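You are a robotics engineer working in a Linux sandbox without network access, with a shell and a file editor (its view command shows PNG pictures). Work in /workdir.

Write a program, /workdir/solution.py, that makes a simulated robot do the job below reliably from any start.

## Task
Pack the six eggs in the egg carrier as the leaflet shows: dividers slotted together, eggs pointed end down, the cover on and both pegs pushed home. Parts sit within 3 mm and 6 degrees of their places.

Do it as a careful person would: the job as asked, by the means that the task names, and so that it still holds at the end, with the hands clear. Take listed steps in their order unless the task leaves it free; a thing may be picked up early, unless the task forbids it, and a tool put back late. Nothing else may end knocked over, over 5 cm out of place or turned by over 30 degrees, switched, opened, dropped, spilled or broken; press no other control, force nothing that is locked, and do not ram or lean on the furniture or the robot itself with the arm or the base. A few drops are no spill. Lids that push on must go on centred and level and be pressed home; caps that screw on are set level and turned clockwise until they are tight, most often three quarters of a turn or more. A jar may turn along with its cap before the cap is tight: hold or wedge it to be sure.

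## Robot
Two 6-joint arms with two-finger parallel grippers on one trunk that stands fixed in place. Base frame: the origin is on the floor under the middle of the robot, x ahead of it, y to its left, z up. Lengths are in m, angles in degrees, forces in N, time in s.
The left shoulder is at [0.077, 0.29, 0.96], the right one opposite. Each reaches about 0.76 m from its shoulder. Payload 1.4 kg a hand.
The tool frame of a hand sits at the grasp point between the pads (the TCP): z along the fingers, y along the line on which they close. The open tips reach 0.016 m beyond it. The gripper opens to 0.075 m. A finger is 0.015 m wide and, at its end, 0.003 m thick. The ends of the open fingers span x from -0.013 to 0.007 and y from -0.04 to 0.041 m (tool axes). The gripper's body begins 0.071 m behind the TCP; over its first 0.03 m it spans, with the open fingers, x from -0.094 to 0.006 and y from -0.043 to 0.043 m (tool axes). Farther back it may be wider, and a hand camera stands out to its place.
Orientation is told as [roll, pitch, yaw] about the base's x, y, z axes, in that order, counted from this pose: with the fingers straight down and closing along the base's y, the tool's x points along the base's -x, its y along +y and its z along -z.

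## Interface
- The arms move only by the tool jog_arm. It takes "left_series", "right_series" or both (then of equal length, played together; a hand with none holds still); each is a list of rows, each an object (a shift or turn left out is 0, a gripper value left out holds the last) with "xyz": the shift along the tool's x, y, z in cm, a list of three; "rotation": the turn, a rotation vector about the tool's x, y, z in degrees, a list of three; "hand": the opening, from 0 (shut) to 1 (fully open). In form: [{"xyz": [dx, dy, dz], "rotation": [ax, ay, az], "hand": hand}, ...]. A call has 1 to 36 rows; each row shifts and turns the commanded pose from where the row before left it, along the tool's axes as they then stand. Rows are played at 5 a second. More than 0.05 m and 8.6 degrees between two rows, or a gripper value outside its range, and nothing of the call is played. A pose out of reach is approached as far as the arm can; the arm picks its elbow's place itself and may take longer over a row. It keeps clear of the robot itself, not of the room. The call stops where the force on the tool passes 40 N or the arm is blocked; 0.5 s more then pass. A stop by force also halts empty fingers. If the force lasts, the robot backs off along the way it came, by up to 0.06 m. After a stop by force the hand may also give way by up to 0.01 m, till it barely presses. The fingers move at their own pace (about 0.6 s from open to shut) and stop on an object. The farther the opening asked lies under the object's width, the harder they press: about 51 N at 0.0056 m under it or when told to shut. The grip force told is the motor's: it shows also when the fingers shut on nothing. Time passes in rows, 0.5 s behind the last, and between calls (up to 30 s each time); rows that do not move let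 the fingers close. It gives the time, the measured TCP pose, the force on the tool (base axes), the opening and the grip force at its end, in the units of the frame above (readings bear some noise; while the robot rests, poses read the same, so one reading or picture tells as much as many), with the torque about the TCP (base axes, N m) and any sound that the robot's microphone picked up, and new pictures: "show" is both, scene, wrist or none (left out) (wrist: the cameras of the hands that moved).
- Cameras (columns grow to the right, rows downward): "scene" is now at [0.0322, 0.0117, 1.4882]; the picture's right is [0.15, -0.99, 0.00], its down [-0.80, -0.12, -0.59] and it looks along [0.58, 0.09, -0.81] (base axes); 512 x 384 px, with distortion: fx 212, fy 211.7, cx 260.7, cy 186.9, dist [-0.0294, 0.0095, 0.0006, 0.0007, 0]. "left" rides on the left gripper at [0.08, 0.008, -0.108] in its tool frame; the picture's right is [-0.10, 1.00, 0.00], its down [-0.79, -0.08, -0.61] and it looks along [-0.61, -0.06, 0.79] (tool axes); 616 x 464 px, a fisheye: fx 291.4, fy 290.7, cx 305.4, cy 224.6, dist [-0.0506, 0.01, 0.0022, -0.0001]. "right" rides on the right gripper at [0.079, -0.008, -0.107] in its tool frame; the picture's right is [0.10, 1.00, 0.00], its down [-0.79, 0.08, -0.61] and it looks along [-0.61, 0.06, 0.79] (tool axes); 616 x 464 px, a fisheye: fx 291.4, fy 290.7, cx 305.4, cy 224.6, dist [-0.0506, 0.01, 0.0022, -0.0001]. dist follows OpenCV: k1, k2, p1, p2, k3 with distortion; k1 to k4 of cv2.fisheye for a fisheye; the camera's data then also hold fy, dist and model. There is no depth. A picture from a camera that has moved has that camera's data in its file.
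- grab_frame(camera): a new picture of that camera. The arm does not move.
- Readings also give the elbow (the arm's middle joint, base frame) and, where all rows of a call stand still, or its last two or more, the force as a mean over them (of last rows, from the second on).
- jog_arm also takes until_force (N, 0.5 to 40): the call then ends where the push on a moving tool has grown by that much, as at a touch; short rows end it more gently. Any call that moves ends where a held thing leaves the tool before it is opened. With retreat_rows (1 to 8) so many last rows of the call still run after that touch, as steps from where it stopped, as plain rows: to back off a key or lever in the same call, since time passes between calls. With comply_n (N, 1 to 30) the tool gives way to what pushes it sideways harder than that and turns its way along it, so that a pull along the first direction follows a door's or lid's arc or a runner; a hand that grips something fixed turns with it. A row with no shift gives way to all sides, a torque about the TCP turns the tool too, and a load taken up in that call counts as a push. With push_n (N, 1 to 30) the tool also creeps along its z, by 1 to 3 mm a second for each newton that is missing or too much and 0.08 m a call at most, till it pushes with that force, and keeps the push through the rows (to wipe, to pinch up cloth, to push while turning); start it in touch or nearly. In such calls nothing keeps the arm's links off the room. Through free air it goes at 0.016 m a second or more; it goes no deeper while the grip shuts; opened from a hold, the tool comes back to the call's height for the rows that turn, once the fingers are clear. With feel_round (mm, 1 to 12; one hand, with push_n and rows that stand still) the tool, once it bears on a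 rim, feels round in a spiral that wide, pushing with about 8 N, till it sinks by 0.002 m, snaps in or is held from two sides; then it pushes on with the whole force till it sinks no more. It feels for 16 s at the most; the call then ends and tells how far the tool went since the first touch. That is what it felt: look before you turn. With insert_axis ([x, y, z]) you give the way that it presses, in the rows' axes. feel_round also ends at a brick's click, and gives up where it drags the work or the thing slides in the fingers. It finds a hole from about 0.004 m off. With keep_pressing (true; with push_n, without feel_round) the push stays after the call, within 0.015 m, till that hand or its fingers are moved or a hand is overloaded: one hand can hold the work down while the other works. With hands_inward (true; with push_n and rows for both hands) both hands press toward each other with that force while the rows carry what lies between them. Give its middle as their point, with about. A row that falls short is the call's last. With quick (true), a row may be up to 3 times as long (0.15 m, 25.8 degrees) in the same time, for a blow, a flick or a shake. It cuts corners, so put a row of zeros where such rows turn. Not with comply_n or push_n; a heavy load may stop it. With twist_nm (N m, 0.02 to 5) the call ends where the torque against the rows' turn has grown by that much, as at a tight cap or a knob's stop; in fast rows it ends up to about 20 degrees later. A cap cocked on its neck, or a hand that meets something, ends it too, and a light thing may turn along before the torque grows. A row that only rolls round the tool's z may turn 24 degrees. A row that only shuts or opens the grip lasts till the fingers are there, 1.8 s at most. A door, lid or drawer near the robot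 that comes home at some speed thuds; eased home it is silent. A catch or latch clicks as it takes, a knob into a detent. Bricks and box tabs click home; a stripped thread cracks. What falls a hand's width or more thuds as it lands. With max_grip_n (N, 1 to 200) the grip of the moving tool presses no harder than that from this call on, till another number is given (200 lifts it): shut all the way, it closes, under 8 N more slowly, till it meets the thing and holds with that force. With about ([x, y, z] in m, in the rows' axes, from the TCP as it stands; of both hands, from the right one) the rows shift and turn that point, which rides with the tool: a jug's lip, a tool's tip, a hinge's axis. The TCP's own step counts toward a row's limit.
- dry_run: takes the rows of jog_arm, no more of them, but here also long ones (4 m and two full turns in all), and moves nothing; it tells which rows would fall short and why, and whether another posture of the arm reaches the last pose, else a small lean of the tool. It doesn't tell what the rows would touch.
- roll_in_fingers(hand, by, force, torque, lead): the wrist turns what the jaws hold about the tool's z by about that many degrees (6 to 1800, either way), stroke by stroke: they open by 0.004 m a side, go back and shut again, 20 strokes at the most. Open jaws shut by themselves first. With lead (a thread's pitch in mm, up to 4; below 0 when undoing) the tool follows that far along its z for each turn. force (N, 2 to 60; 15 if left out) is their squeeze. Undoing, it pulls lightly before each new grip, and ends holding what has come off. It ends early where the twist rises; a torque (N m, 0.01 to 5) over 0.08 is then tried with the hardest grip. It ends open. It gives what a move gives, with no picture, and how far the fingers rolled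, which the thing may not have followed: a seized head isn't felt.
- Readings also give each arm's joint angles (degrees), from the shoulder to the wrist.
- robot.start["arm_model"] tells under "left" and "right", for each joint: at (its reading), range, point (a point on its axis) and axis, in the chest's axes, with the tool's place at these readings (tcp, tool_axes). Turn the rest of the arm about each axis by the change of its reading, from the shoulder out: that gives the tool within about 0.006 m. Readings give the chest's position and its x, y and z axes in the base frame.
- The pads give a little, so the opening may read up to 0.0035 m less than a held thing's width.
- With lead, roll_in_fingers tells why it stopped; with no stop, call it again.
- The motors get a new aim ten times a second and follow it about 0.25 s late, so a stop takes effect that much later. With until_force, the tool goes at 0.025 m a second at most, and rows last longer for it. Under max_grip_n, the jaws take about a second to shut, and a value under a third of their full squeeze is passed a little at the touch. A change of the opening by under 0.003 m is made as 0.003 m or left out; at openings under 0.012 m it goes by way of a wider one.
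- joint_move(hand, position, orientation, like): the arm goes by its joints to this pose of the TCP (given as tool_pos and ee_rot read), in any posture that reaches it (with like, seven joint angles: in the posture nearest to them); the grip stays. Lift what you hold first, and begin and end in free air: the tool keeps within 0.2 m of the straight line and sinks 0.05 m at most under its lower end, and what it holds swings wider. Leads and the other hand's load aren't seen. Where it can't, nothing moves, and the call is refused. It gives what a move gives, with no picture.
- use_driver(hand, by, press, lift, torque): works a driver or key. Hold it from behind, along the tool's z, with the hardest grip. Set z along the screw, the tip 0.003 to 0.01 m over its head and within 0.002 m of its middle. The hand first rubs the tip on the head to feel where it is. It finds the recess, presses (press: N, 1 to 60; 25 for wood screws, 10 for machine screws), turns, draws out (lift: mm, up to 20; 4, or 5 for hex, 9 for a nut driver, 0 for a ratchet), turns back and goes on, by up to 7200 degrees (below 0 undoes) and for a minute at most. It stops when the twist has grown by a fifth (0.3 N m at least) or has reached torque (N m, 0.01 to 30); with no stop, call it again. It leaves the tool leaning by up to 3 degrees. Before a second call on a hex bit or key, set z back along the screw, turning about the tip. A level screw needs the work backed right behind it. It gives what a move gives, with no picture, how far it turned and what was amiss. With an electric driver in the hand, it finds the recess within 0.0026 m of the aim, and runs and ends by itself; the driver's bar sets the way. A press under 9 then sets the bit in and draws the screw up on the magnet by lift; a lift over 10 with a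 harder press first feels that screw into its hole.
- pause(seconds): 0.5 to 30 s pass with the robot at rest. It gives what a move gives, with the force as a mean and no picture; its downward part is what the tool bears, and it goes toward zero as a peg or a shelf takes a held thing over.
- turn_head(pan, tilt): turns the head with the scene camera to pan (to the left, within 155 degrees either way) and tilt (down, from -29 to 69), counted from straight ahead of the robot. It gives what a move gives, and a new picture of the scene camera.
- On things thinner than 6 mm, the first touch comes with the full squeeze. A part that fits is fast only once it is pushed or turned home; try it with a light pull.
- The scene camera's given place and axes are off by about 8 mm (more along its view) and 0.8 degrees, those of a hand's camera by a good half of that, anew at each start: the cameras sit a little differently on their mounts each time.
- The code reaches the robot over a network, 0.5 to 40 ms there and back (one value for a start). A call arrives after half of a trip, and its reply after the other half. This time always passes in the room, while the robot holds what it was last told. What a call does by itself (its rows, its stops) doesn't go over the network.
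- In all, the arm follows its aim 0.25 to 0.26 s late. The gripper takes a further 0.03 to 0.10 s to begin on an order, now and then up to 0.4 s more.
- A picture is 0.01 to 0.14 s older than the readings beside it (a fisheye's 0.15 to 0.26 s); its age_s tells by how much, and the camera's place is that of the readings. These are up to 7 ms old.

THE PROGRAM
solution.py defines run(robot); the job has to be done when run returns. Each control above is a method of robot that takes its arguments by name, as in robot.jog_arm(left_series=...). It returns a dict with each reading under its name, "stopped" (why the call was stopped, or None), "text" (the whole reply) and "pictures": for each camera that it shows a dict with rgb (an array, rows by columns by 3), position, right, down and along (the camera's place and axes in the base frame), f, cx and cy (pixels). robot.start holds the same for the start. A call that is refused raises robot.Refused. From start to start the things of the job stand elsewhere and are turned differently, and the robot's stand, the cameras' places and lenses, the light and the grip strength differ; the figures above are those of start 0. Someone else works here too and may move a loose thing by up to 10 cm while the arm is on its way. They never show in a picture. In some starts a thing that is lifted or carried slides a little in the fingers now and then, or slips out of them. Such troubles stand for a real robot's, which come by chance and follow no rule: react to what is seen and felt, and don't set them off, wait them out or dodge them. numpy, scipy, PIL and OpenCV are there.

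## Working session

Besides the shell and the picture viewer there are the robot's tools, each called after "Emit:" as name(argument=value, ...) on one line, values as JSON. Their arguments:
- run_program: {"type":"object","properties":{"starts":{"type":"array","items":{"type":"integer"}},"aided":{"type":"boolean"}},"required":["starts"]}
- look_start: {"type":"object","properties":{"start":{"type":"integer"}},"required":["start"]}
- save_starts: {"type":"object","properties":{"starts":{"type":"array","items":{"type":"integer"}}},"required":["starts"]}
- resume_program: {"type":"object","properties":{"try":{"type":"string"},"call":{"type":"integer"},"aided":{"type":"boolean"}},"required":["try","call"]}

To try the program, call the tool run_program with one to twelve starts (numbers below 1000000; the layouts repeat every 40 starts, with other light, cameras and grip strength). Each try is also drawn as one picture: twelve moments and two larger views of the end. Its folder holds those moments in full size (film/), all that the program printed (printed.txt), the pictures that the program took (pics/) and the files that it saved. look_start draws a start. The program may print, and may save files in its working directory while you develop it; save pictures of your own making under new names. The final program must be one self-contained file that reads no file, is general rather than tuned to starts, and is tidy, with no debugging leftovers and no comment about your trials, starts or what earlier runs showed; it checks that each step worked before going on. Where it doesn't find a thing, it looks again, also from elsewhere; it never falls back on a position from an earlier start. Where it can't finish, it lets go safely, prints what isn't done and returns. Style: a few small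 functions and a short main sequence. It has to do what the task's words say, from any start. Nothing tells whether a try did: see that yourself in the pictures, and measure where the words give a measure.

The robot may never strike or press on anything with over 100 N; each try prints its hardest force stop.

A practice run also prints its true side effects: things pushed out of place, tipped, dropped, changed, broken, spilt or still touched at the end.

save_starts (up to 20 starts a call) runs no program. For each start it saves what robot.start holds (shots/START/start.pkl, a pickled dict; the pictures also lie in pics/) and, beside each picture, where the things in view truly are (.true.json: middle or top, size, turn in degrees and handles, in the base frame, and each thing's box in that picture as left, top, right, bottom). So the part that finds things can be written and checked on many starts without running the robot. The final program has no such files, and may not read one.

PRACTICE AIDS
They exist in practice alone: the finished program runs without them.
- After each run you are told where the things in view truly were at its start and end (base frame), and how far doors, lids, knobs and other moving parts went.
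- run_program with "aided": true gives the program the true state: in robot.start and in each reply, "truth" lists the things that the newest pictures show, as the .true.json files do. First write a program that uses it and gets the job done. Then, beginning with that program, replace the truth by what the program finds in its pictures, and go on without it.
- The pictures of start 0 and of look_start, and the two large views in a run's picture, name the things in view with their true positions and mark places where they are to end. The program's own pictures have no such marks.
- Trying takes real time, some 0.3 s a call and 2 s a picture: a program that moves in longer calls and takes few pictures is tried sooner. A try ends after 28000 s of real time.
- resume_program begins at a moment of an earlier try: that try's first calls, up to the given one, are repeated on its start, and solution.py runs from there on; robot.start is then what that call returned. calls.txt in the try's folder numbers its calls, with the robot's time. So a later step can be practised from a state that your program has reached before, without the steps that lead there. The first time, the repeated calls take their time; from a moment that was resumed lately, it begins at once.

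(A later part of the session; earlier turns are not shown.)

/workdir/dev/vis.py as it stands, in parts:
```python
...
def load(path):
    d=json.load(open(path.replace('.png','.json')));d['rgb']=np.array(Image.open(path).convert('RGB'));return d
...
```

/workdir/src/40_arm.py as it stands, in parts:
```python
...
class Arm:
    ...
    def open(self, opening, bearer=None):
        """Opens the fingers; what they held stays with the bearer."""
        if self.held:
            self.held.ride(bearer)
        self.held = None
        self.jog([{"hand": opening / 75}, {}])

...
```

```bash
cd /workdir; cat src/80_steps.py
```

```text
# ---------------------------------------------------------------- the steps of the job

def drag_plans(cell):
    """Ways for the carrier (as poses, with a cost) to a free place between the tray and the cover, lying crosswise."""
    carrier = cell.carrier
    start = np.r_[carrier.pose[:2, 3], heading(carrier.pose)]
    outline = carrier.shape.points[carrier.shape.points[:, 2] < 45][::6] + (0, 0, 5)
    ticks, plans = np.linspace(0, 1, 25)[:, None], []
    for dx, dy, yaw in product((0, 25), (0, 25, 50), (-115, -90, -65, 65, 90, 115)):
        way = np.array([335 + dx, max(cell.tray.middle[1] + 240, 0) + dy, yaw]) - start
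        way[2] = (way[2] + 180) % 360 - 180
        for pace in ((1, 1, 1), (0.5, 0.5, 2.5), (2, 0.4, 2), (0.4, 2, 2), (2, 2, 0.5))[:5 * (abs(way[2]) < 110)]:
            poses = flat(*(start + way * ticks ** np.array(pace)).T)
            gaps = cell.distance(apply(poses, outline), [carrier, *cell.riders(carrier)]).min(1)
            cost = 60 / max(gaps[3:].min() - 4, 0.01) + (dx + dy) / 15 + abs(abs(yaw) - 90) / 8 + abs(way[2]) / 60
            plans.append((cost + 0.2 * (pace != (1, 1, 1)), poses))
    return sorted(plans, key=lambda plan: plan[0])[:12]


def plan_drag(cell):
    """The best arm, grasp of a post, the post's width in that grasp and way for the carrier."""
    best = (1000, None)
    for (cost, poses), arm, end, yaw in product(drag_plans(cell), cell.free_arms(), (98, -98), range(0, 360, 90)):
        for pitch in (0, 15, 28, 40):
            grasp, width = grips((end, 0, 92), aimed(yaw, pitch)), 10 if yaw % 180 else 28
            total = cost + pitch / 20 + arm.strain(np.r_[poses, shift(z=55.0) @ poses[[0, -1]]] @ grasp).max()
            if total < best[0]:
                best = total, (arm, grasp, width, poses)
    if best[1] is None:
        raise Failed("the carrier cannot be brought within reach")
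    return best[1]


def bring_carrier(cell):
    """Slides the carrier by a post to where both hands reach all of it."""
    arm, grasp, width, poses = plan_drag(cell)
    if norm(between(poses[0], poses[-1]) * (1, 1, 1, 0, 0, 2)) < 30:
        return
    take(cell, arm, cell.carrier, grasp, (width - 4, width + 2), 40, width + 26)
    height = shift(z=cell.carrier.pose[2, 3] - TABLE)
    for pose in poses[2::2]:
        arm.slide(height @ pose @ inv(cell.carrier.local), step=12, tries=0, most=20)
    withdraw(arm, width + 26)
    cell.carrier.pose = level(cell.carrier.pose)
    see(cell, *cell.look(arm), cell.carrier, 16)


def either_way(seat):
    return seat @ turn("z", np.array([0.0, 180.0]))


def divider_way(cell, divider):
    """The way into a divider's seat. The long one swings in past the posts; a short one enters one groove first."""
    if divider.shape is LONG:
        across = np.sign(np.sin(2 * np.radians(heading(cell.carrier.pose) - bearing(cell.right, cell.carrier.middle))))
        return shift(z=np.array([45, 29, 29, -1.5])) @ turn("z", across * np.array([35, 15, 0, 0.0]))
    x, z, lean = np.array([(-2.5, 36, 6), (-2.5, 25.5, 6), (0.7, 25.5, 6), (0.5, 17, 0), (0, -1.5, 0)]).T
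    return shift(x, 0, z) @ turn("y", lean)


def plan_divider(cell, divider, seat):
    """The tool's way out of the rack (relative to the divider there), the divider's pose in the hand, and its seat.

    Far dividers are only reached with the hand rolled. One that cannot lean that far jams in its slot,
    so it is swung up about the rack's edge till its overhanging corner prises it out against the table.
    """
    arm, asides = cell.left, (0,) if divider.shape is LONG else (14, -14)
    yaw, pitch, roll, aside = options((0, 180), (0, 10, 20), range(-26, 27), asides)
    lean, hinge = np.clip(roll, -SLOT_PLAY, SLOT_PLAY), shift(-44.4 * np.sign(aside))
    swing, held = -39 * np.sign(aside) * (roll != lean), grips((aside, 0, 21), aimed(0, pitch, roll - lean))
    ways = np.array([turn("z", yaw) @ turn("x", lean) @ shift(z=lift) @ hinge @ turn("y", swing * i / 12) @ inv(hinge) @ held
                     for i, lift in [(i, 0) for i in range(13)] + [(12, lift) for lift in range(4, 37, 4)]])
    upright = turn("z", yaw) @ grips((aside, 0, 21), aimed(0, pitch))
    costs = arm.strain(divider.pose @ ways).max(0) + cell.cost(arm, divider.pose @ ways[12], 3, [divider])
    seats, entry = cell.carrier.pose @ either_way(seat), divider_way(cell, divider)[0] @ turn("y", 4.0)
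    costs = costs + 1.5 * np.abs(roll) + np.abs(swing) / 5 + pitch / 5 + [
        cell.cost(arm, flip @ upright, 14, [divider], 60) + arm.strain(flip @ entry @ upright) / 2 for flip in seats]
    flip, best = np.unravel_index(costs.argmin(), costs.shape)
    return cheapest([(costs.min(), ways[:, best], inv(upright[best]), either_way(seat)[flip])], divider)


def draw_divider(cell, arm, divider, way, in_hand):
    """Takes a divider out of the rack. The fingers come down nearly shut, so that they cannot catch the rails."""
    approach(cell, arm, divider, shift(z=5.0) @ way[0], 22)
    arm.open(8)
    arm.slide(divider.pose @ way[0], step=3, tries=3)
    way, prised = divider.pose @ way, not np.allclose(way[0], way[1])
    grab(arm, divider, inv(divider.pose) @ way[0], (0.8, 5.8), 12 if prised else 40)
    divider.local = in_hand
    arm.play(shift(*arm.pose[:3, 3] - way[0, :3, 3]) @ way)
    if arm.has_dropped(40):
        raise Lost(divider)


def fit_divider(cell):
    """Takes the next divider from the rack and slots it into the carrier."""
    slot, divider = next((slot, divider) for slot, divider in enumerate(cell.dividers) if not divider.seated)
    arm, (way, in_hand, seat) = cell.left, plan_divider(cell, divider, DIVIDER_SEATS[slot])
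    if not arm.held:
        draw_divider(cell, arm, divider, way, in_hand)
    put(cell, arm, seat, divider_way(cell, divider), 14, cell.right, (0.6, 0.8, 0))
    approve(cell, arm, divider, seat, cell.right)


def egg_opening(cell, egg):
    return 51 if egg.bearer is cell.carrier else 60


def plan_egg(cell, arm, egg, cup):
    plans, seats, opening = [], cup @ turn("z", np.arange(0, 360, 7.5)), egg_opening(cell, egg)
    yaw = bearing(arm, egg.middle) - heading(egg.pose) + np.arange(-90, 91, 7.5)
    for pitch in (12, 22, 30, 37, 43):
        grasps = grips((0, 0, 31), aimed(yaw, pitch)) @ shift(-1.5, 0, -3.0)
        costs = picking_cost(cell, arm, egg, grasps, opening)
        plans.append(choose(cell, arm, egg, grasps[[costs.argmin()]], seats, (opening, 49), pitch / 15))
    return min(plans, key=lambda plan: plan[0])


def take_egg(cell, arm, egg, grasp):
    take(cell, arm, egg, grasp, (38, 51), 24, egg_opening(cell, egg))
    arm.slide(shift(z=18.0) @ arm.pose, step=7, tries=0)


def plan_turning(cell, arm, egg):
    """A grasp round a fallen egg's waist, and the tool's pose over an empty cup of the tray that rights it most."""
    waist, pitches = egg.pose @ shift(z=26.0), range(-30, 51, 10)
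    tools = grips(waist[:3, 3], aimed(*options(bearing(arm, egg.middle) + np.arange(-100, 101, 10), pitches)))
    grasps = inv(egg.pose) @ tools
    costs = picking_cost(cell, arm, egg, grasps, egg_opening(cell, egg)) + 150 * grasps[:, 2, 1] ** 2
    cups = apply(cell.tray.pose, np.c_[TRAY_CUPS, np.full(6, 26 + EGG_SEAT)])
    cups = cups[cell.distance(cups, [egg, cell.tray]) > 25]
    ends = np.concatenate([grips(cup, aimed(*options(bearing(arm, cup) + np.arange(-60, 61, 30), pitches))) for cup in cups])
    costs = costs + cell.cost(arm, ends, 60, [egg], 40)[:, None] + tilt(ends[:, None] @ inv(grasps)) / 2
    end, grasp = np.unravel_index(costs.argmin(), costs.shape)
    return costs.min(), arm, grasps[grasp], ends[end] @ inv(grasps[grasp])


def turn_egg(cell, egg):
    """Takes a fallen egg back to the tray, and stands it there as upright as one move can."""
    arm, grasp, place = cheapest([plan_turning(cell, arm, egg) for arm in cell.arms], egg)
    take_egg(cell, arm, egg, grasp)
    egg.origin = None, place
    put_back(cell, arm)
    examine_egg(cell, egg)


def next_egg(cell, cup):
    """The egg that is easiest to put in a cup, and its plan. One that lies awkwardly goes by way of the tray."""
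    for turns in range(5):
        loose = [egg for egg in cell.loose("egg") if egg.bearer] or cell.loose("egg")
        eggs = {arm: min(loose, key=lambda egg: norm(egg.middle - arm.root) + norm(egg.middle - cell.carrier.middle))
                for arm in [arm for arm in cell.arms if arm.held] or cell.arms}
        plan = min((plan_egg(cell, arm, egg, cup) for arm, egg in eggs.items()), key=lambda plan: plan[0])
        arm, egg = plan[1], eggs[plan[1]]
        if arm.held or (tilt(egg.pose) < 45 and plan[0] < 40 + 25 * turns):
            return egg, plan
        turn_egg(cell, egg)
    raise Failed("an egg cannot be stood upright")


def pack_egg(cell):
    """Stands an egg in the farthest empty cup as it stood before, pointed end down."""
    cup = max(cell.vacant("egg", EGG_SEATS), key=lambda cup: norm((cell.carrier.pose @ cup)[:3, 3] - cell.right.root))
    egg, plan = next_egg(cell, cup)
    arm, grasp, seat = cheapest([plan], egg)
    if not arm.held:
        take_egg(cell, arm, egg, grasp)
    put(cell, arm, seat, shift(z=np.array([33, 12, 0.0])), 51)
    approve(cell, arm, egg, seat)


def leaning_eggs(cell):
    """The eggs that lean in their cups, each with its pose there, as both cameras see them from straight above."""
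    carrier, views, leaning = cell.carrier, [], []
    for arm, turned in ((cell.right, 60), (cell.left, -60)):
        cell.park(cell.other(arm))
        cell.watch(arm, carrier.middle, bearing(arm, carrier.middle) + turned, 90, 210)
        view, before = *cell.look(arm), carrier.pose
        see(cell, view, carrier, 16)
        fit([view], {carrier: (carrier.pose, CARRIER_DOUBT)}, cell.things)
        for earlier in views:
            earlier.pose = carrier.pose @ inv(before) @ earlier.pose
        views.append(view)
    for egg in cell.all("egg"):
        twin = egg.copy()
        for _ in range(2):
            fit(views, {twin: (egg.pose @ shift(z=EGG_PIVOT), np.array([0.1, 0.1, 0.1, 8, 8, 0.01]))}, cell.things)
        if max(view.agreement(twin, cell.things) for view in views) < 0.35:
            egg.seated = False
            raise Lost(egg)
        if tilt(inv(carrier.pose) @ twin.pose) > 4.2:
            leaning.append((egg, inv(carrier.pose) @ twin.pose))
    return leaning


def straighten_eggs(cell):
    """Takes up each egg that leans, and stands it upright."""
    while cell.loose("egg"):
        pack_egg(cell)
    for _ in range(4):
        leaning = leaning_eggs(cell)
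        if not leaning:
            return
        for egg, pose in leaning:
            egg.seated, egg.local = False, pose
            pack_egg(cell)


def plan_cover(cell):
    yaw, pitch = options((0, 180), (0, 10, 20, -10))
    grasps, seats = grips((0, 0, 46), aimed(yaw, pitch)), either_way(COVER_SEAT)
    return cheapest([choose(cell, cell.left, cell.cover, grasps, seats, (40, 35), np.abs(pitch) / 10)], cell.cover)


def fit_cover(cell):
    """Lowers the cover over the posts."""
    arm, grasp, seat = plan_cover(cell)
    if not arm.held:
        take(cell, arm, cell.cover, grasp, (12, 18), 45, 40)
        arm.slide(shift(z=25.0) @ arm.pose, tries=0)
    put(cell, arm, seat, shift(z=np.array([66, 40, 33, 22, -1.0])), 35, cell.right, (1.3, 0, 0))
    approve(cell, arm, cell.cover, seat, cell.right)
    cell.carrier.shape = COVERED
    cell.things = [thing for thing in cell.things if thing.bearer is not cell.carrier]


def peg_grasps(askew, pitches):
    """Grasps of a peg's head, across it or lengthwise above the shank, and a penalty for each."""
    side, askew, pitch = options((0, 90, 180, 270), askew, pitches)
    lengthwise = side % 180 > 0
    height = 3.5 + 5.5 * lengthwise + 10 * np.sin(np.radians(pitch)) + 7.6 * np.cos(np.radians(pitch))
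    grasps = grips((-17 + lengthwise, 0, height), aimed(side + askew, pitch))
    return grasps, 2 * lengthwise + np.abs(askew) / 4 + (pitch / 20) ** 2


def plan_entry(cell, peg, entry):
    grasps, penalty = peg_grasps((0,), (0, 12, 22))
    arms = [peg.bearer] if peg.bearer in cell.arms else cell.arms
    return min((choose(cell, arm, peg, grasps, entry[None], (34, 24), penalty) for arm in arms), key=lambda plan: plan[0])


def plan_relay(cell, peg, entry):
    """A way to lay the peg on the cover such that one of the hands can put it in from there."""
    x, y, yaw = options((-50, 50), (-42, 42), range(0, 360, 30))
    seats = shift(x, y, 78.0) @ turn("z", yaw)
    grasps, penalty = peg_grasps((0, -14, 14, -28, 28), (0, 12, 22, 32, 42, 51))
    later = np.array([[plan_entry(cell, peg.copy(cell.carrier.pose @ seat @ inv(peg.pose)), entry)[0]] for seat in seats])
    arms = [peg.bearer] if peg.bearer in cell.arms else cell.arms
    return min((choose(cell, arm, peg, grasps, seats, (38, 26), penalty + later) for arm in arms), key=lambda plan: plan[0])


def enter_peg(cell, peg, entry):
    """Puts a peg's tip through a post. One that lies awkwardly is first laid on the cover and taken anew."""
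    for relay in (True, False)[int(plan_entry(cell, peg, entry)[0] < 20):]:
        plan = plan_relay if relay else plan_entry
        arm, grasp, seat = cheapest([plan(cell, peg, entry)], peg)
        if not arm.held:
            take(cell, arm, peg, grasp, (10, 20), 25, 36)
            arm.slide(raised(arm.pose, 25.0), step=7, tries=0)
            arm, _, seat = cheapest([plan(cell, peg, entry)], peg)
        way = [(0, 14), (0, 0.5)] if relay else [(-24, 12), (-22, 0.5), (-10, 0.3), (0, 0)]
        put(cell, arm, seat, [shift(x, 0, z) for x, z in way], arm.width + 8, None, (0, 0.7, 0.3))
        inspect(cell, arm, peg, None, 8)


def plan_pinch(cell, peg, home):
    yaw, pitch = options((90, 270), (0, 10, 20, 30))
    height = 14 + 10 * np.sin(np.radians(pitch)) + 7.6 * np.cos(np.radians(pitch))
    pinches = home @ grips((-15, 0, height), aimed(yaw, pitch))
    costs = np.array([cell.cost(arm, cell.carrier.pose @ pinches, 74, [peg], 45) + pitch / 10 for arm in cell.arms])
    arm, best = np.unravel_index(costs.argmin(), costs.shape)
    return cheapest([(costs.min(), cell.arms[arm], pinches[best])], peg)


def push_peg_home(cell, peg, home):
    """Squeezes the peg's head against its post, so that the carrier is not pushed about."""
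    arm, pinch = plan_pinch(cell, peg, home)
    for _ in range(3):
        approach(cell, arm, cell.carrier, pinch, 75)
        arm.shut(60)
        span = arm.width
        withdraw(arm, span + 20)
        if 24 < span < 29.5:
            peg.local = home
            return approve(cell, arm, peg, home)
        pinch = shift(z=2.0 if span > 24 else -2.0) @ pinch
    raise Lost(peg)


def fit_peg(cell):
    """Puts the next peg into the post that suits it best, and pushes it home."""
    peg = min(cell.loose("peg"), key=lambda peg: (peg.bearer is None, norm(peg.middle - cell.right.root)))
    seats = cell.vacant("peg", PEG_SEATS)
    begun = [seat for seat in seats if norm(between(cell.carrier.pose @ seat @ shift(-9.0), peg.pose) * (1, 1, 1, 0.5, 0.5, 0.5)) < 14]
    seat = begun[0] if begun else min(seats, key=lambda seat: plan_entry(cell, peg, seat @ shift(-15.0))[0])
    if peg.bearer in cell.arms or not begun:
        enter_peg(cell, peg, seat @ shift(-15.0))
    push_peg_home(cell, peg, seat)


def check_pegs(cell):
    """Looks at both pegs once more, and pushes home one that has crept out."""
    while cell.loose("peg"):
        fit_peg(cell)
    for peg in cell.all("peg"):
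        arm, seat = min(cell.arms, key=lambda arm: norm(peg.middle - arm.root)), peg.local
        cell.park(cell.other(arm))
        cell.watch(arm, cell.carrier.middle + (peg.middle - cell.carrier.middle) / 2, None, 80, 230)
        peg.seated = False
        inspect(cell, arm, peg, None, 12)
        if sits(peg, seat, arm):
            peg.seated, peg.local = True, seat
        else:
            fit_peg(cell)
```

```bash
cd /workdir; cat dev/harness.py dev/job_full.py dev/mk.sh dev/lg.sh dev/fin.py dev/eg.py dev/cv.py dev/ld.py
```

```text
"""Dev harness: runs the real code with logging, overlays and checkpoints."""
import lib,os,pickle,time,traceback,sys
from lib import *
from rec import Recorder
SH={k:getattr(lib,k) for k in('CARRIER','COVER','PEG','TRAY','EGG','LONG','SHORT','DECK','RACK','COVERED')}
class P(pickle.Pickler):
    def persistent_id(s,o):
        if isinstance(o,Recorder):return 'robot'
        for k,v in SH.items():
            if o is v:return k
class U(pickle.Unpickler):
    robot=None
    def persistent_load(s,k):return s.robot if k=='robot' else SH[k]
R=None;depth=0;IM=[]
def n():return len(R.log)
LOG=None
def log(*a):
    global LOG
    if LOG is None:LOG=open('log.txt','w')
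    print('%4d'%n(),'  '*depth,*a,file=LOG,flush=True)
def f3(v):return '['+' '.join('%.1f'%x for x in v)+']'
def note(*a):print(n(),*a)
def checkpoint(cell,name):
    with open(f'ck_{name}.pkl','wb') as f:P(f).dump(cell)
    log('CHECKPOINT',name)
def wrap(name,after=None,before=None,obj=lib):
    fn=getattr(obj,name)
    def w(*a,**k):
        global depth
        st=before(*a,**k) if before else None
        depth+=1
        try:r=fn(*a,**k)
        except Failed as e:
            depth-=1
            if not hasattr(e,'told'):e.told=1;log('FAILED in',name,':',e);note(STEP[0],'/',name,':',e)
            raise
        depth-=1
        if after:after(st,r,*a,**k)
        return r
    setattr(obj,name,w)
last={};STEP=['']
def instrument():
    loc=lib.locate
    def locate(view,thing,*a,**k):
        r=loc(view,thing,*a,**k);last['score']=r;last['pose']=thing.pose;return r
    lib.locate=locate
    see=lib.see
    def see2(cell,view,thing,*a,**k):
        p=thing.pose
        try:return see(cell,view,thing,*a,**k)
        finally:
            t=thing.copy();t.pose=last['pose']
            log('see',view.arm.side[0],thing.name,'%.2f'%last['score'],'moved',f3(between(p,t.pose)))
            im=draw(view,[t],cell.things,sc=1.0,text='%d %s %.2f'%(n(),thing.name,last['score']))
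            os.makedirs('dbg',exist_ok=True);Image.fromarray(im).save('dbg/%04d_%s_%s.jpg'%(n(),view.arm.side[0],thing.name),quality=88)
    lib.see=see2
    wrap('slide',lambda st,r,arm,goal,*a,**k:log('slide',arm.side[0],'%d calls'%(n()-st[0]),'way',f3(between(st[1],goal)[:3]),'err',f3(between(goal,arm.pose)),'lead',f3(arm.lead[:3])),lambda arm,*a,**k:(n(),arm.pose),lib.Arm)
    wrap('shut',lambda st,r,arm,*a,**k:log('shut',arm.side[0],'%.1f'%arm.width),None,lib.Arm)
    wrap('travel',lambda st,r,cell,arm,goal,*a,**k:log('travel',arm.side[0],f3(goal[:3,3]),'q',arm.joints.round()),None,lib.Cell)
    wrap('inspect',lambda st,r,cell,arm,t,*a,**k:log('=>',t.name,f3((inv(cell.carrier.pose)@t.pose)[:3,3]),'ypr',f3(Rotation.from_matrix((inv(cell.carrier.pose)@t.pose)[:3,:3]).as_euler('ZYX',degrees=True)),*(('grip',f3(t.local[:3,3])) if arm.held else ()),'F',f3(R.log[-3 if R.log[-2][0]=='grab_frame' else -2][2][arm.side+'_force'])))
    wrap('leaning_eggs',lambda st,r,cell:(log('LEANING',[round(np.degrees(np.arccos(p[2,2])),1) for e,p in r]),r and note('leaning',[round(float(np.degrees(np.arccos(p[2,2]))),1) for e,p in r])))
    def fallen(st,r,views,egg,others,*a):
        T=[t for t in (R.log[-1][2].get('truth') or []) if 'brown' in t['name']]
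        t=min(T,key=lambda t:norm(np.array(t['centre'])*1000-egg.middle)) if T else {}
        log('FALLEN %.2f'%r,f3(egg.middle),'tilt %.0f to %.0f'%(tilt(egg.pose),np.degrees(np.arctan2(egg.pose[1,2],egg.pose[0,2]))),'true',t.get('centre'),t.get('tilt'),t.get('yaw'))
        for i,v in enumerate(best_views(views,egg)[:2]):
            os.makedirs('dbg',exist_ok=True);Image.fromarray(draw(v,[egg],others,sc=1.0,text='%d fallen %.2f'%(n(),r))).save('dbg/%04d_%d_fallen.jpg'%(n(),i),quality=88)
    wrap('confirm_fallen',fallen)
    wrap('turn_egg',None,lambda cell,e:(log('TURN_EGG %.0f'%tilt(e.pose)),note('turn egg %.0f'%tilt(e.pose))))
    sl=lib.Arm.slide
    def quiet(*a,**k):
        global log
        E=[];last['E']=E;keep,log=log,lambda *a:E.append([float(x) for x in a[6][1:-1].split()]) if a[0]=='slide' else None
        try:return car(*a,**k)
        finally:log=keep
    car=lib.carry;lib.carry=quiet
    wrap('carry',lambda st,r,cell,arm,goal:log('carry',arm.side[0],'%d calls'%(n()-st),'err',f3(between(goal,arm.pose)),*(('lo',f3(np.min(last['E'],0)[:3]),'hi',f3(np.max(last['E'],0)[:3])) if last['E'] else ())),lambda *a:n())
    for nm in('approach','put','refind','approve','push_peg_home','recover','bring_carrier','put_back'):
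        if hasattr(lib,nm):wrap(nm,None,lambda *a,nm=nm,**k:log(nm.upper(),*[x.name for x in a if isinstance(x,Thing)]))
def patch(cell):
    if not hasattr(cell,'wall'):
        cell.wall,cell.setbacks,cell.random=cell.tray.middle[1]-TRAY_TO_WALL,0,np.random.default_rng(0)
        for a in cell.arms:a.rest=shift(260,420 if a.side=='left' else -320,990)@aimed(0,10);a.force=12
        for t in cell.things:t.origin=None
    if cell.cover.seated:cell.carrier.shape=COVERED
    return cell
def main(robot,body,resume=None):
    global R
    R=Recorder(robot);instrument();t=time.process_time()
    try:
        if resume:
            u=U(open(resume,'rb'));u.robot=R;cell=patch(u.load())
            cell.rack.shape=RACK;cell.things+=[d for d in cell.dividers if d not in cell.things and not cell.cover.seated]
            if not hasattr(cell,'deck'):cell.deck=Thing('deck',DECK,np.eye(4));cell.things.append(cell.deck)
        else:cell=None
        body(R,cell)
    except Exception as e:traceback.print_exc(file=LOG);print("EXC",repr(e))
    finally:R.save();print('cpu %.0f'%(time.process_time()-t))
import lib,harness as H
from lib import *
UPTO=16
def body(robot,cell):
    if cell is None:cell=Cell(robot);cell.at=0
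    try:
      while cell.at<min(len(STEPS),UPTO):
        name,step=STEPS[cell.at];H.log('#####',name);H.STEP[0]=name;lib.complete(cell,step);cell.at+=1
        if cell.at==1:H.log(*[t.name[:3]+H.f3(t.pose[:3,3]) for t in cell.things])
        H.checkpoint(cell,str(cell.at))
    except Failed as e:print('NOT DONE',name,e)
    H.log('##### finish');H.STEP[0]='finish';lib.complete(cell,finish)
#!/bin/bash
# mk.sh [run ck]: writes the dev wrapper; prints the call to resume from
R=None
if [ -n "$1" ]; then R="'/workdir/runs/$1/ck_$2.pkl'"
python3 - <<P
import pickle
d='/workdir/runs/$1/';n=int([l for l in open(d+'log.txt') if l.rstrip().endswith('CHECKPOINT $2')][0].split()[0])
print('resume call',n+len(open(d+'calls.txt').readlines())-len(pickle.load(open(d+'rec.pkl','rb'))[1]))
P
fi
cat > /workdir/solution.py <<F
import sys;sys.path.insert(0,'/workdir/dev')
def run(robot):
    import harness,job
    harness.main(robot,job.body,$R)
F
#!/bin/bash
# lg.sh run from [to]: the log between two call numbers
awk -v a=$2 -v b=${3:-99999} '$1+0>=a && $1+0<=b && $1 ~ /^[0-9]+$/' /workdir/runs/$1/log.txt | grep -v CHEAPEST | sed 's/  */ /g; s/-0\.0/0/g; s/0\.0/0/g' | cut -c1-140
"""fin.py RUN..: the last true pose of each part relative to the carrier (worst errors), and the troubles"""
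from lib import *
for run in sys.argv[1:]:
    d=f'/workdir/runs/{run}/'
    if not os.path.exists(d+'rec.pkl'):print(run,'no record');continue
    st,log=pickle.load(open(d+'rec.pkl','rb'));last={}
    seats={'brown egg':[(x,y,34) for x,y in CUPS],'long divider':[(0,0,32)],'short divider':[(31,0,32),(-31,0,32)],'carrier cover':[(0,0,72)],'locking peg':[(96,0,88),(-96,0,88)]};ref=None
    for i,(n,k,r) in enumerate(log):
        T=r.get('truth') or [];C=[t for t in T if t['name']=='egg carrier']
        if not C:continue
        C=flat(*np.array(C[0]['centre'][:2])*1000,C[0]['yaw'])
        if ref is not None and C[:3,0]@ref<0:C=C@turn('z',180.)
        ref=C[:3,0]
        for t in T:
            p=apply(inv(C),np.array([t['centre']])*1000)[0]
            for s in seats.get(t['name'],[]):
                if norm(p-s)<14:last[t['name'],s]=(norm(p-s),t['tilt'])
    out=[]
    for nm,S in seats.items():out.append(nm.split()[0][:5]+' '+' '.join('%.0f/%s'%last[nm,s] if (nm,s) in last else '-' for s in S))
    print(run[4:],len(log),' | '.join(out))
"""eg.py RUN lo hi: eggs' tilts and the cover's pose relative to the carrier"""
from lib import *
run=sys.argv[1];st,log=pickle.load(open(f'/workdir/runs/{run}/rec.pkl','rb'));prev=None;ref=None
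for i in range(int(sys.argv[2]),min(len(log),int(sys.argv[3]))):
    n,k,r=log[i];T=r.get('truth') or [];C=[t for t in T if t['name']=='egg carrier']
    if not C or n=='grab_frame':continue
    c=C[0];C=flat(*np.array(c['centre'][:2])*1000,c['yaw']);E={};cv=''
    for t in T:
        p=apply(inv(C),np.array([t['centre']])*1000)[0]
        if 'cover' in t['name']:cv='%s t%s'%((p-(0,0,28)).round(),t['tilt'])
        for j,s in enumerate(CUPS):
            if 'brown' in t['name'] and norm(p-(*s,34))<9:E[j]='%d%s'%(t['tilt'],(p-(*s,34)).round().astype(int) if t['tilt']>4 else '')
    s=' '.join(E.get(j,'-') for j in range(6))
    if s!=prev or len(sys.argv)>4:print(i+1,c['centre'],c['tilt'],cv,'|',s,'F',r.get('left_force'))
    prev=s
import sys,re;sys.path.insert(0,'/workdir/dev')
from ld import *
for r in sorted(glob.glob('/workdir/runs/'+sys.argv[1])):
    try:L=open(r+'/log.txt').read().split('##### the cover')[1].split('##### peg 1')[0]
    except:continue
    if not os.path.exists(r+'/ck_12.pkl') or not os.path.exists(r+'/rec.pkl'):continue
    c=load(os.path.basename(r),'12');R=c.carrier.pose[:3,:3];st,log=pickle.load(open(r+'/rec.pkl','rb'))
    P=[(int(l.split()[0]),np.array([float(x) for x in re.search(r'\[(.*?)\]',l).group(1).split()])) for l in L.split('\n') if '=> cover' in l]
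    out=[]
    for (i,a),(j,b) in zip(P,P[1:]):
        if 74<a[2]<80 and b[2]<a[2]+.5:
            T=log[i-1][2]['truth'];g=lambda nm:np.array([t['centre'] for t in T if t['name']==nm][0])*1000
            out.append('%s(%.1f %.1f|%.0f %.0f)'%('ok' if b[2]<70 else 'X',*(R@a)[:2],*(g('carrier cover')-g('egg carrier'))[:2]))
    print(r[14:],'h%.0f'%heading(c.carrier.pose),*out)
from lib import *
import harness as H
def load(run,ck):
    u=H.U(open(f'/workdir/runs/{run}/ck_{ck}.pkl','rb'));u.robot=None;return H.patch(u.load())
def views(run,cell,want=None):
    r=Replay(f'/workdir/runs/{run}');V={};k=len(r.files)-sum(len(d['pictures']) for n,kw,d in r.log)
    for i,(n,kw,d) in enumerate(r.log):
        if 'left_width' in d:cell.left.read(d);cell.right.read(d)
        for c,p in d['pictures'].items():
            if want is None or i+1 in want:
                p=dict(p,rgb=np.array(Image.open(r.files[k]).convert('RGB')));a=getattr(cell,c);V[i+1]=View(a,p,cell.other(a));V[i+1].truth=d.get('truth')
            k+=1
    return V
```

```bash
cd /workdir; cat dev/rd.py dev/rel.py dev/dbg.py dev/lib.py dev/sub.py; cat solution.py; df -h . | tail -1; du -sh runs
```

```text
"""rd.py RUN lo hi side pat: readings and truth per call"""
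import pickle,sys,numpy as np
run,lo,hi,side,pat=sys.argv[1],int(sys.argv[2]),int(sys.argv[3]),sys.argv[4],sys.argv[5]
st,log=pickle.load(open(f'/workdir/runs/{run}/rec.pkl','rb'));prev=None
for i,(n,k,d) in enumerate(log):
    if not lo<=i+1<=hi:continue
    T=' '.join('(%.0f,%.0f,%.0f t%s y%s)'%(*np.array(t['centre'])*1000-(0,0,740),t.get('tilt'),t['yaw']) for t in d.get('truth') or [] if pat in t['name'])
    s=''
    if side+'_width' in d:s='t%.1f p%s w%.1f g%.0f F%s'%(d['time_s'],(np.array(d[side+'_tool_pos'])*1000-(0,0,740)).round(1),d[side+'_width']*1000,d[side+'_grip_force'],d[side+'_force'])
    print(i+1,n[:5],s,T if T!=prev else '');prev=T
"""rel.py RUN pat calls..: true pose of a thing relative to the carrier"""
from lib import *
run,pat=sys.argv[1:3];st,log=pickle.load(open(f'/workdir/runs/{run}/rec.pkl','rb'))
for c in map(int,sys.argv[3:]):
    T=log[c-1][2].get('truth') or [];C=[t for t in T if t['name']=='egg carrier']
    if not C:print(c,'-');continue
    C=flat(*np.array(C[0]['centre'][:2])*1000,C[0]['yaw'])
    print(c,C[:2,3],*['%s y%.0f t%s'%(apply(inv(C),np.array([t['centre']])*1000)[0].round(1),(t['yaw']-heading(C)+90)%180-90,t['tilt']) for t in T if pat in t['name']])
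import sys,glob,os
from PIL import Image
import numpy as np
run,cols=sys.argv[1],int(sys.argv[2]);fs=[]
for a in sys.argv[3:]:
    if '-' in a and a[0].isdigit():
        lo,hi=a.split('-');hi,_,pat=hi.partition(':');fs+=[f for f in sorted(glob.glob(f'/workdir/runs/{run}/dbg/*{pat}*.jpg')) if int(lo)<=int(os.path.basename(f)[:4])<=int(hi)]
    else:fs+=sorted(glob.glob(f'/workdir/runs/{run}/dbg/*{a}*.jpg'))
ims=[Image.open(f) for f in fs];w,h=ims[0].size
W=Image.new('RGB',(w*cols,h*((len(ims)+cols-1)//cols)))
for i,m in enumerate(ims):W.paste(m,((i%cols)*w,(i//cols)*h))
if W.size[0]>1900:W=W.resize((1900,int(W.size[1]*1900/W.size[0])),Image.LANCZOS)
W.save('/workdir/pics/m.png');print(len(ims))
import glob,pickle,time,json,sys,os
from PIL import Image
exec(''.join(open(f).read() for f in sorted(glob.glob('/workdir/src/*.py'))),globals())
np.set_printoptions(precision=2,suppress=True,linewidth=200)
class Fake:
    def __init__(s,start):s.start=start
def draw(view,things,others=(),sc=1.5,crop=(0,0,616,350),text=''):
    im=cv2.resize(view.rgb,None,fx=sc,fy=sc,interpolation=cv2.INTER_CUBIC)
    im=255*np.clip(im/(view.arm.white.mean()*1.45 if view.arm.white is not None else 255),0,1)**.8
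    im*=cv2.resize(view.free,(im.shape[1],im.shape[0]),interpolation=0)[...,None]*.25+.75;im=im.astype(np.uint8);allp=[]
    for t in things:
        P,D=view.outline(t,others)
        if len(P)==0:continue
        uv=view.project(P);o=view.find_edges(uv,view.normals(P,D),2);allp.append(uv)
        for (u,v),e in zip(uv,o):cv2.circle(im,(int((u+.5)*sc*4-2),int((v+.5)*sc*4-2)),4,(0,255,0) if abs(e)<1.1 else (0,120,255),-1,cv2.LINE_AA,2)
    if crop is None:
        c=allp[0].mean(0);crop=(c[0]-75,c[1]-55,c[0]+75,c[1]+55)
    im=np.ascontiguousarray(im[max(0,int(crop[1]*sc)):int(crop[3]*sc),max(0,int(crop[0]*sc)):int(crop[2]*sc)][::-1,::-1])
    cv2.putText(im,text,(3,14),0,.45,(255,255,0));return im
def sheet(ims,cols,out='/workdir/pics/m.png'):
    h=max(i.shape[0] for i in ims);w=max(i.shape[1] for i in ims)
    W=np.zeros((h*((len(ims)+cols-1)//cols),w*cols,3),np.uint8)
    for i,m in enumerate(ims): W[(i//cols)*h:(i//cols)*h+m.shape[0],(i%cols)*w:(i%cols)*w+m.shape[1]]=m
    Image.fromarray(W).save(out)
from rec import *
from truth import things as truth
def views_of(folder):
    """All views of a recorded run, without re-running the program."""
    r=Replay(folder);cell=Cell(r);V=[]
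    while r.n<len(r.log):
        n,k,d=r.log[r.n];d=getattr(r,n)(**k)
        if 'left_width' in d:cell.left.read(d);cell.right.read(d)
        for c,p in d['pictures'].items():
            a=getattr(cell,c);V.append(View(a,p,cell.other(a)));V[-1].n=r.n
    return cell,V
def prep(folder):
    cell,V=views_of(folder)
    for a,W in((cell.left,V[:4]),(cell.right,V[4:8])):a.white=measure_table_colour(W);fit_mount(a,W)
    for v in V:v.refresh()
    return cell,V
def sub(f,a,b):
    f='/workdir/'+f;s=open(f).read();assert s.count(a)==1,(f,a,s.count(a));open(f,'w').write(s.replace(a,b))
def cut(f,a,b,new):
    f='/workdir/'+f;s=open(f).read();i=s.index(a);j=s.index(b,i+1) if b else len(s);open(f,'w').write(s[:i]+new+s[j:])
import sys;sys.path.insert(0,'/workdir/dev')
def run(robot):
    import harness,job
    harness.main(robot,job.body,None)
/dev/vda        252G  2.2G   79G   3% /
592M	runs
```

```bash
cd /workdir; python3 dev/cv.py '04[45]*'; python3 dev/fin.py 044_start{6,16,17,20,21} 045_start{20,22,23,24,25,26,27,28,30}; grep -n '#####' runs/045_start27/log.txt
```

```text
044_start16 h90 X(0.9 0.9|-1 -2) ok(0.4 2.2|-1 -1)
044_start17 h89 X(0.0 0.0|-2 -2) X(0.5 -0.3|-1 -2) ok(0.1 2.1|-2 0)
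044_start21 h89 ok(0.2 0.0|-2 -2)
044_start6 h89 X(0.2 -0.1|-5 -1) X(-0.2 -0.8|-5 -2) ok(1.1 1.3|-4 0)
045_start20 h89 X(1.5 0.5|-1 -2) ok(0.6 2.2|-2 -1)
045_start22 h90 X(0.1 1.0|-2 -1) X(-0.7 -0.9|-2 -3) ok(0.9 0.2|-1 -2)
045_start23 h-89 X(0.6 0.8|-2 -2) X(0.5 -0.7|-2 -3) ok(1.0 0.8|-1 -1)
045_start24 h91 X(0.2 -0.3|-3 -3) ok(0.0 1.5|-2 -1)
045_start25 h-89 ok(1.0 1.0|-1 -1)
045_start26 h-90 ok(-0.2 0.8|-3 -2)
045_start27 h-90 X(0.0 0.3|-2 -2) X(0.9 -2.0|-1 -4) ok(0.1 0.9|-2 -1) X(0.4 -0.5|-1 -3) ok(0.0 3.2|-2 1)
045_start28 h-90 X(-0.3 -0.2|-2 -3) X(-0.3 -1.5|-2 -4) ok(-0.2 1.8|-2 -1)
045_start30 h89 X(-0.1 -0.0|-2 -2) ok(1.2 2.1|-1 0)
start6 1785 brown 0/1 0/2 0/2 0/0 0/1 0/1 | long 0/0 | short 0/0 1/0 | carri 1/0 | locki 2/0 1/0
start16 1707 brown 0/1 0/1 0/0 0/0 1/0 1/0 | long 0/0 | short 1/0 1/0 | carri 1/0 | locki 0/0 1/0
start17 1697 brown 0/0 1/1 0/2 1/0 1/0 1/1 | long 0/0 | short 1/0 1/0 | carri 1/0 | locki 3/0 1/0
start20 1003 brown - - - - - - | long 0/0 | short - - | carri - | locki - -
start21 1551 brown 1/0 1/0 1/0 0/1 1/1 0/0 | long 1/0 | short 1/0 1/0 | carri 1/0 | locki 2/0 1/0
start20 1776 brown 0/0 1/0 0/1 1/1 0/0 1/0 | long 0/0 | short 0/0 0/0 | carri 1/0 | locki 0/0 0/0
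start22 1643 brown 0/0 0/2 0/0 0/1 1/0 1/0 | long 1/0 | short 1/0 0/0 | carri 1/0 | locki 1/0 1/0
start23 1587 brown 1/1 0/1 1/1 0/1 1/0 0/0 | long 0/0 | short 0/0 0/0 | carri 1/0 | locki 0/0 1/0
start24 1902 brown 1/1 0/3 1/1 1/2 1/1 0/0 | long 0/0 | short 0/0 1/0 | carri 2/0 | locki 1/0 1/0
start25 1418 brown 0/1 1/1 0/1 1/0 0/2 1/1 | long 0/0 | short 1/0 1/0 | carri 1/0 | locki 1/0 1/0
start26 2264 brown 1/0 1/0 0/0 0/0 0/0 0/0 | long 0/0 | short 1/0 1/0 | carri 1/0 | locki 1/0 2/0
start27 1907 brown 1/3 1/17 0/0 0/10 1/8 1/0 | long 0/0 | short 1/0 0/0 | carri 1/0 | locki 1/0 1/0
start28 1760 brown 0/0 0/3 0/0 0/1 0/1 0/1 | long 1/0 | short 1/0 1/0 | carri 1/0 | locki 1/0 0/0
start30 1793 brown 1/1 1/2 1/1 1/1 1/1 1/0 | long 1/0 | short 1/0 2/0 | carri 1/0 | locki 1/0 2/0
1:   0  ##### finding the parts
19:  39  ##### bringing the carrier near
43:  94  ##### divider 1 of 3
78: 208  ##### divider 2 of 3
119: 326  ##### divider 3 of 3
158: 427  ##### egg 1 of 6
189: 541  ##### egg 2 of 6
220: 651  ##### egg 3 of 6
253: 759  ##### egg 4 of 6
285: 859  ##### egg 5 of 6
315: 957  ##### egg 6 of 6
378:1136  ##### standing the eggs upright
386:1144  ##### the cover
499:1513  ##### peg 1 of 2
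597:1784  ##### peg 2 of 2
645:1898  ##### checking the pegs
657:1906  ##### finish
```

```bash
cd /workdir; python3 - <<'E'
import sys;sys.path.insert(0,'dev')
import pickle
st,log=pickle.load(open('runs/045_start27/rec.pkl','rb'))
seen=set()
for i in (5,20,1200,1500,1890):
    for t in log[i][2].get('truth') or []:
        if 'cover' in t['name'] or 'carrier' in t['name']: print(i,t)
E
dev/lg.sh 045_start25 1000 1230 | grep -A60 'the cover' | head -70; ls runs/045_start25/dbg | awk -F_ '$1>1000' | head -50 | tr '\n' ' '
```

```text
5 {'name': 'egg carrier', 'centre': [0.309, 0.025, 0.791], 'size': [0.206, 0.14, 0.102], 'yaw': -11.0, 'tilt': 0, 'foot_top_z': [0.74, 0.842]}
5 {'name': 'carrier cover', 'centre': [0.288, 0.3, 0.768], 'size': [0.252, 0.14, 0.056], 'yaw': 96.0, 'tilt': 0, 'foot_top_z': [0.74, 0.796]}
20 {'name': 'egg carrier', 'centre': [0.309, 0.025, 0.791], 'size': [0.206, 0.14, 0.102], 'yaw': -11.0, 'tilt': 0, 'foot_top_z': [0.74, 0.842]}
20 {'name': 'carrier cover', 'centre': [0.288, 0.3, 0.768], 'size': [0.252, 0.14, 0.056], 'yaw': 96.0, 'tilt': 0, 'foot_top_z': [0.74, 0.796]}
1200 {'name': 'egg carrier', 'centre': [0.335, -0.002, 0.791], 'size': [0.206, 0.14, 0.102], 'yaw': -90.0, 'tilt': 0, 'foot_top_z': [0.74, 0.842]}
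1200 {'name': 'carrier cover', 'centre': [0.334, -0.004, 0.847], 'size': [0.252, 0.14, 0.056], 'yaw': 91.0, 'tilt': 0, 'foot_top_z': [0.819, 0.876]}
1500 {'name': 'egg carrier', 'centre': [0.334, -0.003, 0.791], 'size': [0.206, 0.14, 0.102], 'yaw': -89.0, 'tilt': 0, 'foot_top_z': [0.74, 0.842]}
1500 {'name': 'carrier cover', 'centre': [0.334, -0.001, 0.813], 'size': [0.252, 0.14, 0.056], 'yaw': 91.0, 'tilt': 1, 'foot_top_z': [0.784, 0.843]}
1890 {'name': 'egg carrier', 'centre': [0.333, -0.005, 0.791], 'size': [0.206, 0.14, 0.102], 'yaw': -89.0, 'tilt': 0, 'foot_top_z': [0.74, 0.842]}
1890 {'name': 'carrier cover', 'centre': [0.333, -0.006, 0.812], 'size': [0.252, 0.14, 0.056], 'yaw': 91.0, 'tilt': 0, 'foot_top_z': [0.784, 0.84]}
1037 ##### the cover
1037 APPROACH cover
1039 travel l [326.3 307.0 843.2] q [ 4. 11. 125. 46. 10. 73.]
1041 see l cover 0.89 moved [1.2 1.6 -0.7 -0.2 -0.7 0]
1048 slide l 7 calls way [-0.4 2.8 -32.4] err [0 0.3 0.1 0.1 -0.2 0] lead [-2.0 -0.9 -3.0]
1050 see l cover 0.89 moved [0.5 0.2 -0.2 0 -0.1 0]
1061 slide l 11 calls way [1.2 1.9 -21.7] err [1.4 0 0.5 -0.1 -0.5 -0.1] lead [1.1 -1.6 -0.6]
1063 see l cover 0.90 moved [0.2 -0.4 -0.1 0.1 0.2 -0.3]
1066 slide l 3 calls way [-1.0 -0.5 -0.6] err [0.3 0.4 -0.3 0.1 0 0.2] lead [0.1 -2.0 -1.2]
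1068 see l cover 0.91 moved [-0.2 0.3 -0.3 0 0 0.1]
1070 shut l 17.8
1076 slide l 6 calls way [0 0 25.0] err [-1.1 -0.3 -0.5 -0.1 0.2 0] lead [4.0 -2.0 3.2]
1076 PUT
1078 carry l 2 calls err [-0.2 4.1 -3.0 0.5 0.6 0.2]
1079 travel r [255.9 -136.7 1001.6] q [ 27. -37. 135. 37. 27. 26.]
1082 see l cover 0.90 moved [0.5 1.0 0.5 -0.1 0.1 0.2]
1082 see r carrier 0.80 moved [-3.5 -4.3 -0.1 -0.4 0.4 -0.1]
1082 => cover [-9.1 2.4 122.8] ypr [0.5 0.9 0.1] grip [7.8 0.6 52.5] F [-0.9 1.4 -2.5]
1092 slide l 10 calls way [-2.4 -8.4 -12.7] err [0.6 0.3 -1.0 -0.1 0 0] lead [1.0 -2.1 4.2]
1095 see l cover 0.83 moved [0 -1.5 -0.1 0.2 0 0]
1095 see r carrier 0.93 moved [1.9 0.9 -0.4 0.3 0 0.1]
1095 => cover [1.7 -1.9 108.7] ypr [-0.3 -0.1 -0.1] grip [6.4 0.6 52.9] F [1.6 -1.2 -1.0]
1102 slide l 7 calls way [1.5 1.5 -24.8] err [-0.3 -0.3 0.4 0 0.1 0] lead [1.9 -1.6 0.8]
1105 see l cover 0.89 moved [0 1.3 0.1 -0.2 0 0]
1105 => cover [-0.4 -1.0 84.2] ypr [-0.2 -0.2 -0.2] grip [7.7 0.6 52.6] F [-0.8 0.1 -1.0]
1108 slide l 3 calls way [0.7 -0.7 -7.2] err [-0.1 -0.3 0.2 0.1 -0.3 -0.2] lead [1.9 -1.5 0.5]
1111 see l cover 0.88 moved [0 0 0 0 0 -0.1]
1111 => cover [-1.0 1.0 76.3] ypr [0.1 0.1 0] grip [7.6 0.5 52.5] F [-0.1 0.9 -1.0]
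1120 slide l 9 calls way [-1.0 -1.0 -10.3] err [0.2 -0.2 -1.3 0 -0.1 0.2] lead [-0.7 -3.8 5.7]
1123 see l cover 0.85 moved [0 -1.4 -0.1 0.2 0 0]
1123 => cover [0.6 1.0 65.6] ypr [0.4 -0.1 -0.3] grip [6.3 0.5 52.9] F [-0.1 0.6 -2.6]
1135 slide l 12 calls way [-1.3 0.5 -22.6] err [0.9 -0.2 0.7 -0.1 0 0] lead [-4.7 -1.2 -4.9]
1138 see l cover 0.89 moved [-0.2 1.5 0.2 -0.3 0.1 -0.1]
1138 => cover [0.8 -0.2 44.2] ypr [-0.3 -0.1 0.2] grip [7.8 0.3 52.5] F [0.6 -1.3 0.4]
1147 slide l 7 calls way [0 0 45.0] err [0.2 -0.6 -0.3 -0.1 -0.1 -0.1] lead [0.6 -2.5 2.8]
1147 APPROVE cover
1150 see l cover 0.83 moved [-1.1 -1.3 -1.2 0 0.3 0]
1150 see r carrier 0.83 moved [0.3 -0.1 -0.3 0 0.1 0.1]
1150 => cover [0.9 -0.4 43.7] ypr [-0.1 -0.1 0.1] F [0.1 -0.4 -1.3]
1150 CHECKPOINT 13
1150 ##### peg 1 of 2
1150 APPROACH peg
1151 travel l [260 420 990] q [ 27. -4. 106. 74. -4. -27.]
1152 travel r [504.3 -239.4 813.8] q [ 9. 44. 79. 51. 12. 73.]
1154 see r peg 0.92 moved [-1.8 2.4 -0.7 -0.1 0.1 -0.2]
1161 slide r 7 calls way [-3.1 3.0 -32.3] err [0.8 -0.2 0.8 0.1 -0.2 -0.2] lead [-2.8 -0.3 -4.1]
1163 see r peg 0.90 moved [-0.6 2.1 0.3 -0.1 0.1 0.5]
1170 slide r 7 calls way [-1.0 4.5 -22.2] err [0.1 0 0.5 -0.1 0.2 -0.1] lead [-1.2 1.6 -3.1]
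1172 see r peg 0.84 moved [-0.1 0.4 0.4 0 0.1 0.1]
1174 shut r 17.3
1178 slide r 4 calls way [-0.2 -2.5 24.7] err [-1.5 -0.2 -1.1 0 0.1 -0.2] lead [1.8 -0.6 3.7]
1178 PUT
1179 carry r 1 calls err [0.7 0 -0.6 0 0.4 0.3]
1181 see r carrier 0.65 moved [-1.0 1.1 -1.8 0.2 0.2 -0.2]
1181 see r peg 0.82 moved [-0.1 0.1 -0.3 0.1 0 0]
1181 => peg [136.6 0.4 106.6] ypr [-179.6 0.1 0.2] grip [1.6 16.1 27.5] F [0.8 1.0 -0.7]
1192 slide r 11 calls way [-0.8 1.6 -16.6] err [-0.7 -0.8 -1.3 -0.1 0.1 -0.1] lead [-0.6 0.7 1.8]
1194 see r carrier 0.71 moved [0.3 -1.3 0.1 0.2 -0.3 0]
1194 => peg [135.6 -1.4 89.1] ypr [179.8 0.3 0.3] grip [1.6 16.1 27.5] F [-0.5 -0.2 -0.4]
1198 slide r 4 calls way [1.2 2.5 -10.8] err [0.4 -0.2 0.5 0 -0.1 0.1] lead [-2.2 0.4 -1.2]
1200 see r carrier 0.73 moved [-1.2 -0.3 -0.1 0 0 -0.1]
1008_r_carrier.jpg 1018_r_carrier.jpg 1029_r_carrier.jpg 1029_r_egg.jpg 1033_r_carrier.jpg 1037_l_carrier.jpg 1041_l_cover.jpg 1050_l_cover.jpg 1063_l_cover.jpg 1068_l_cover.jpg 1082_l_cover.jpg 1082_r_carrier.jpg 1095_l_cover.jpg 1095_r_carrier.jpg 1105_l_cover.jpg 1111_l_cover.jpg 1123_l_cover.jpg 1138_l_cover.jpg 1150_l_cover.jpg 1150_r_carrier.jpg 1154_r_peg.jpg 1163_r_peg.jpg 1172_r_peg.jpg 1181_r_carrier.jpg 1181_r_peg.jpg 1194_r_carrier.jpg 1200_r_carrier.jpg 1212_r_carrier.jpg 1217_r_carrier.jpg 1228_r_carrier.jpg 1228_r_peg.jpg 1231_r_carrier.jpg 1239_r_carrier.jpg 1249_r_carrier.jpg 1261_r_carrier.jpg 1261_r_peg.jpg 1264_r_peg.jpg 1274_r_peg.jpg 1281_r_peg.jpg 1291_r_carrier.jpg 1291_r_peg.jpg 1302_r_carrier.jpg 1309_r_carrier.jpg 1321_r_carrier.jpg 1329_r_carrier.jpg 1329_r_peg.jpg 1333_r_carrier.jpg 1338_r_carrier.jpg 1350_r_carrier.jpg 1361_r_carrier.jpg 
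```

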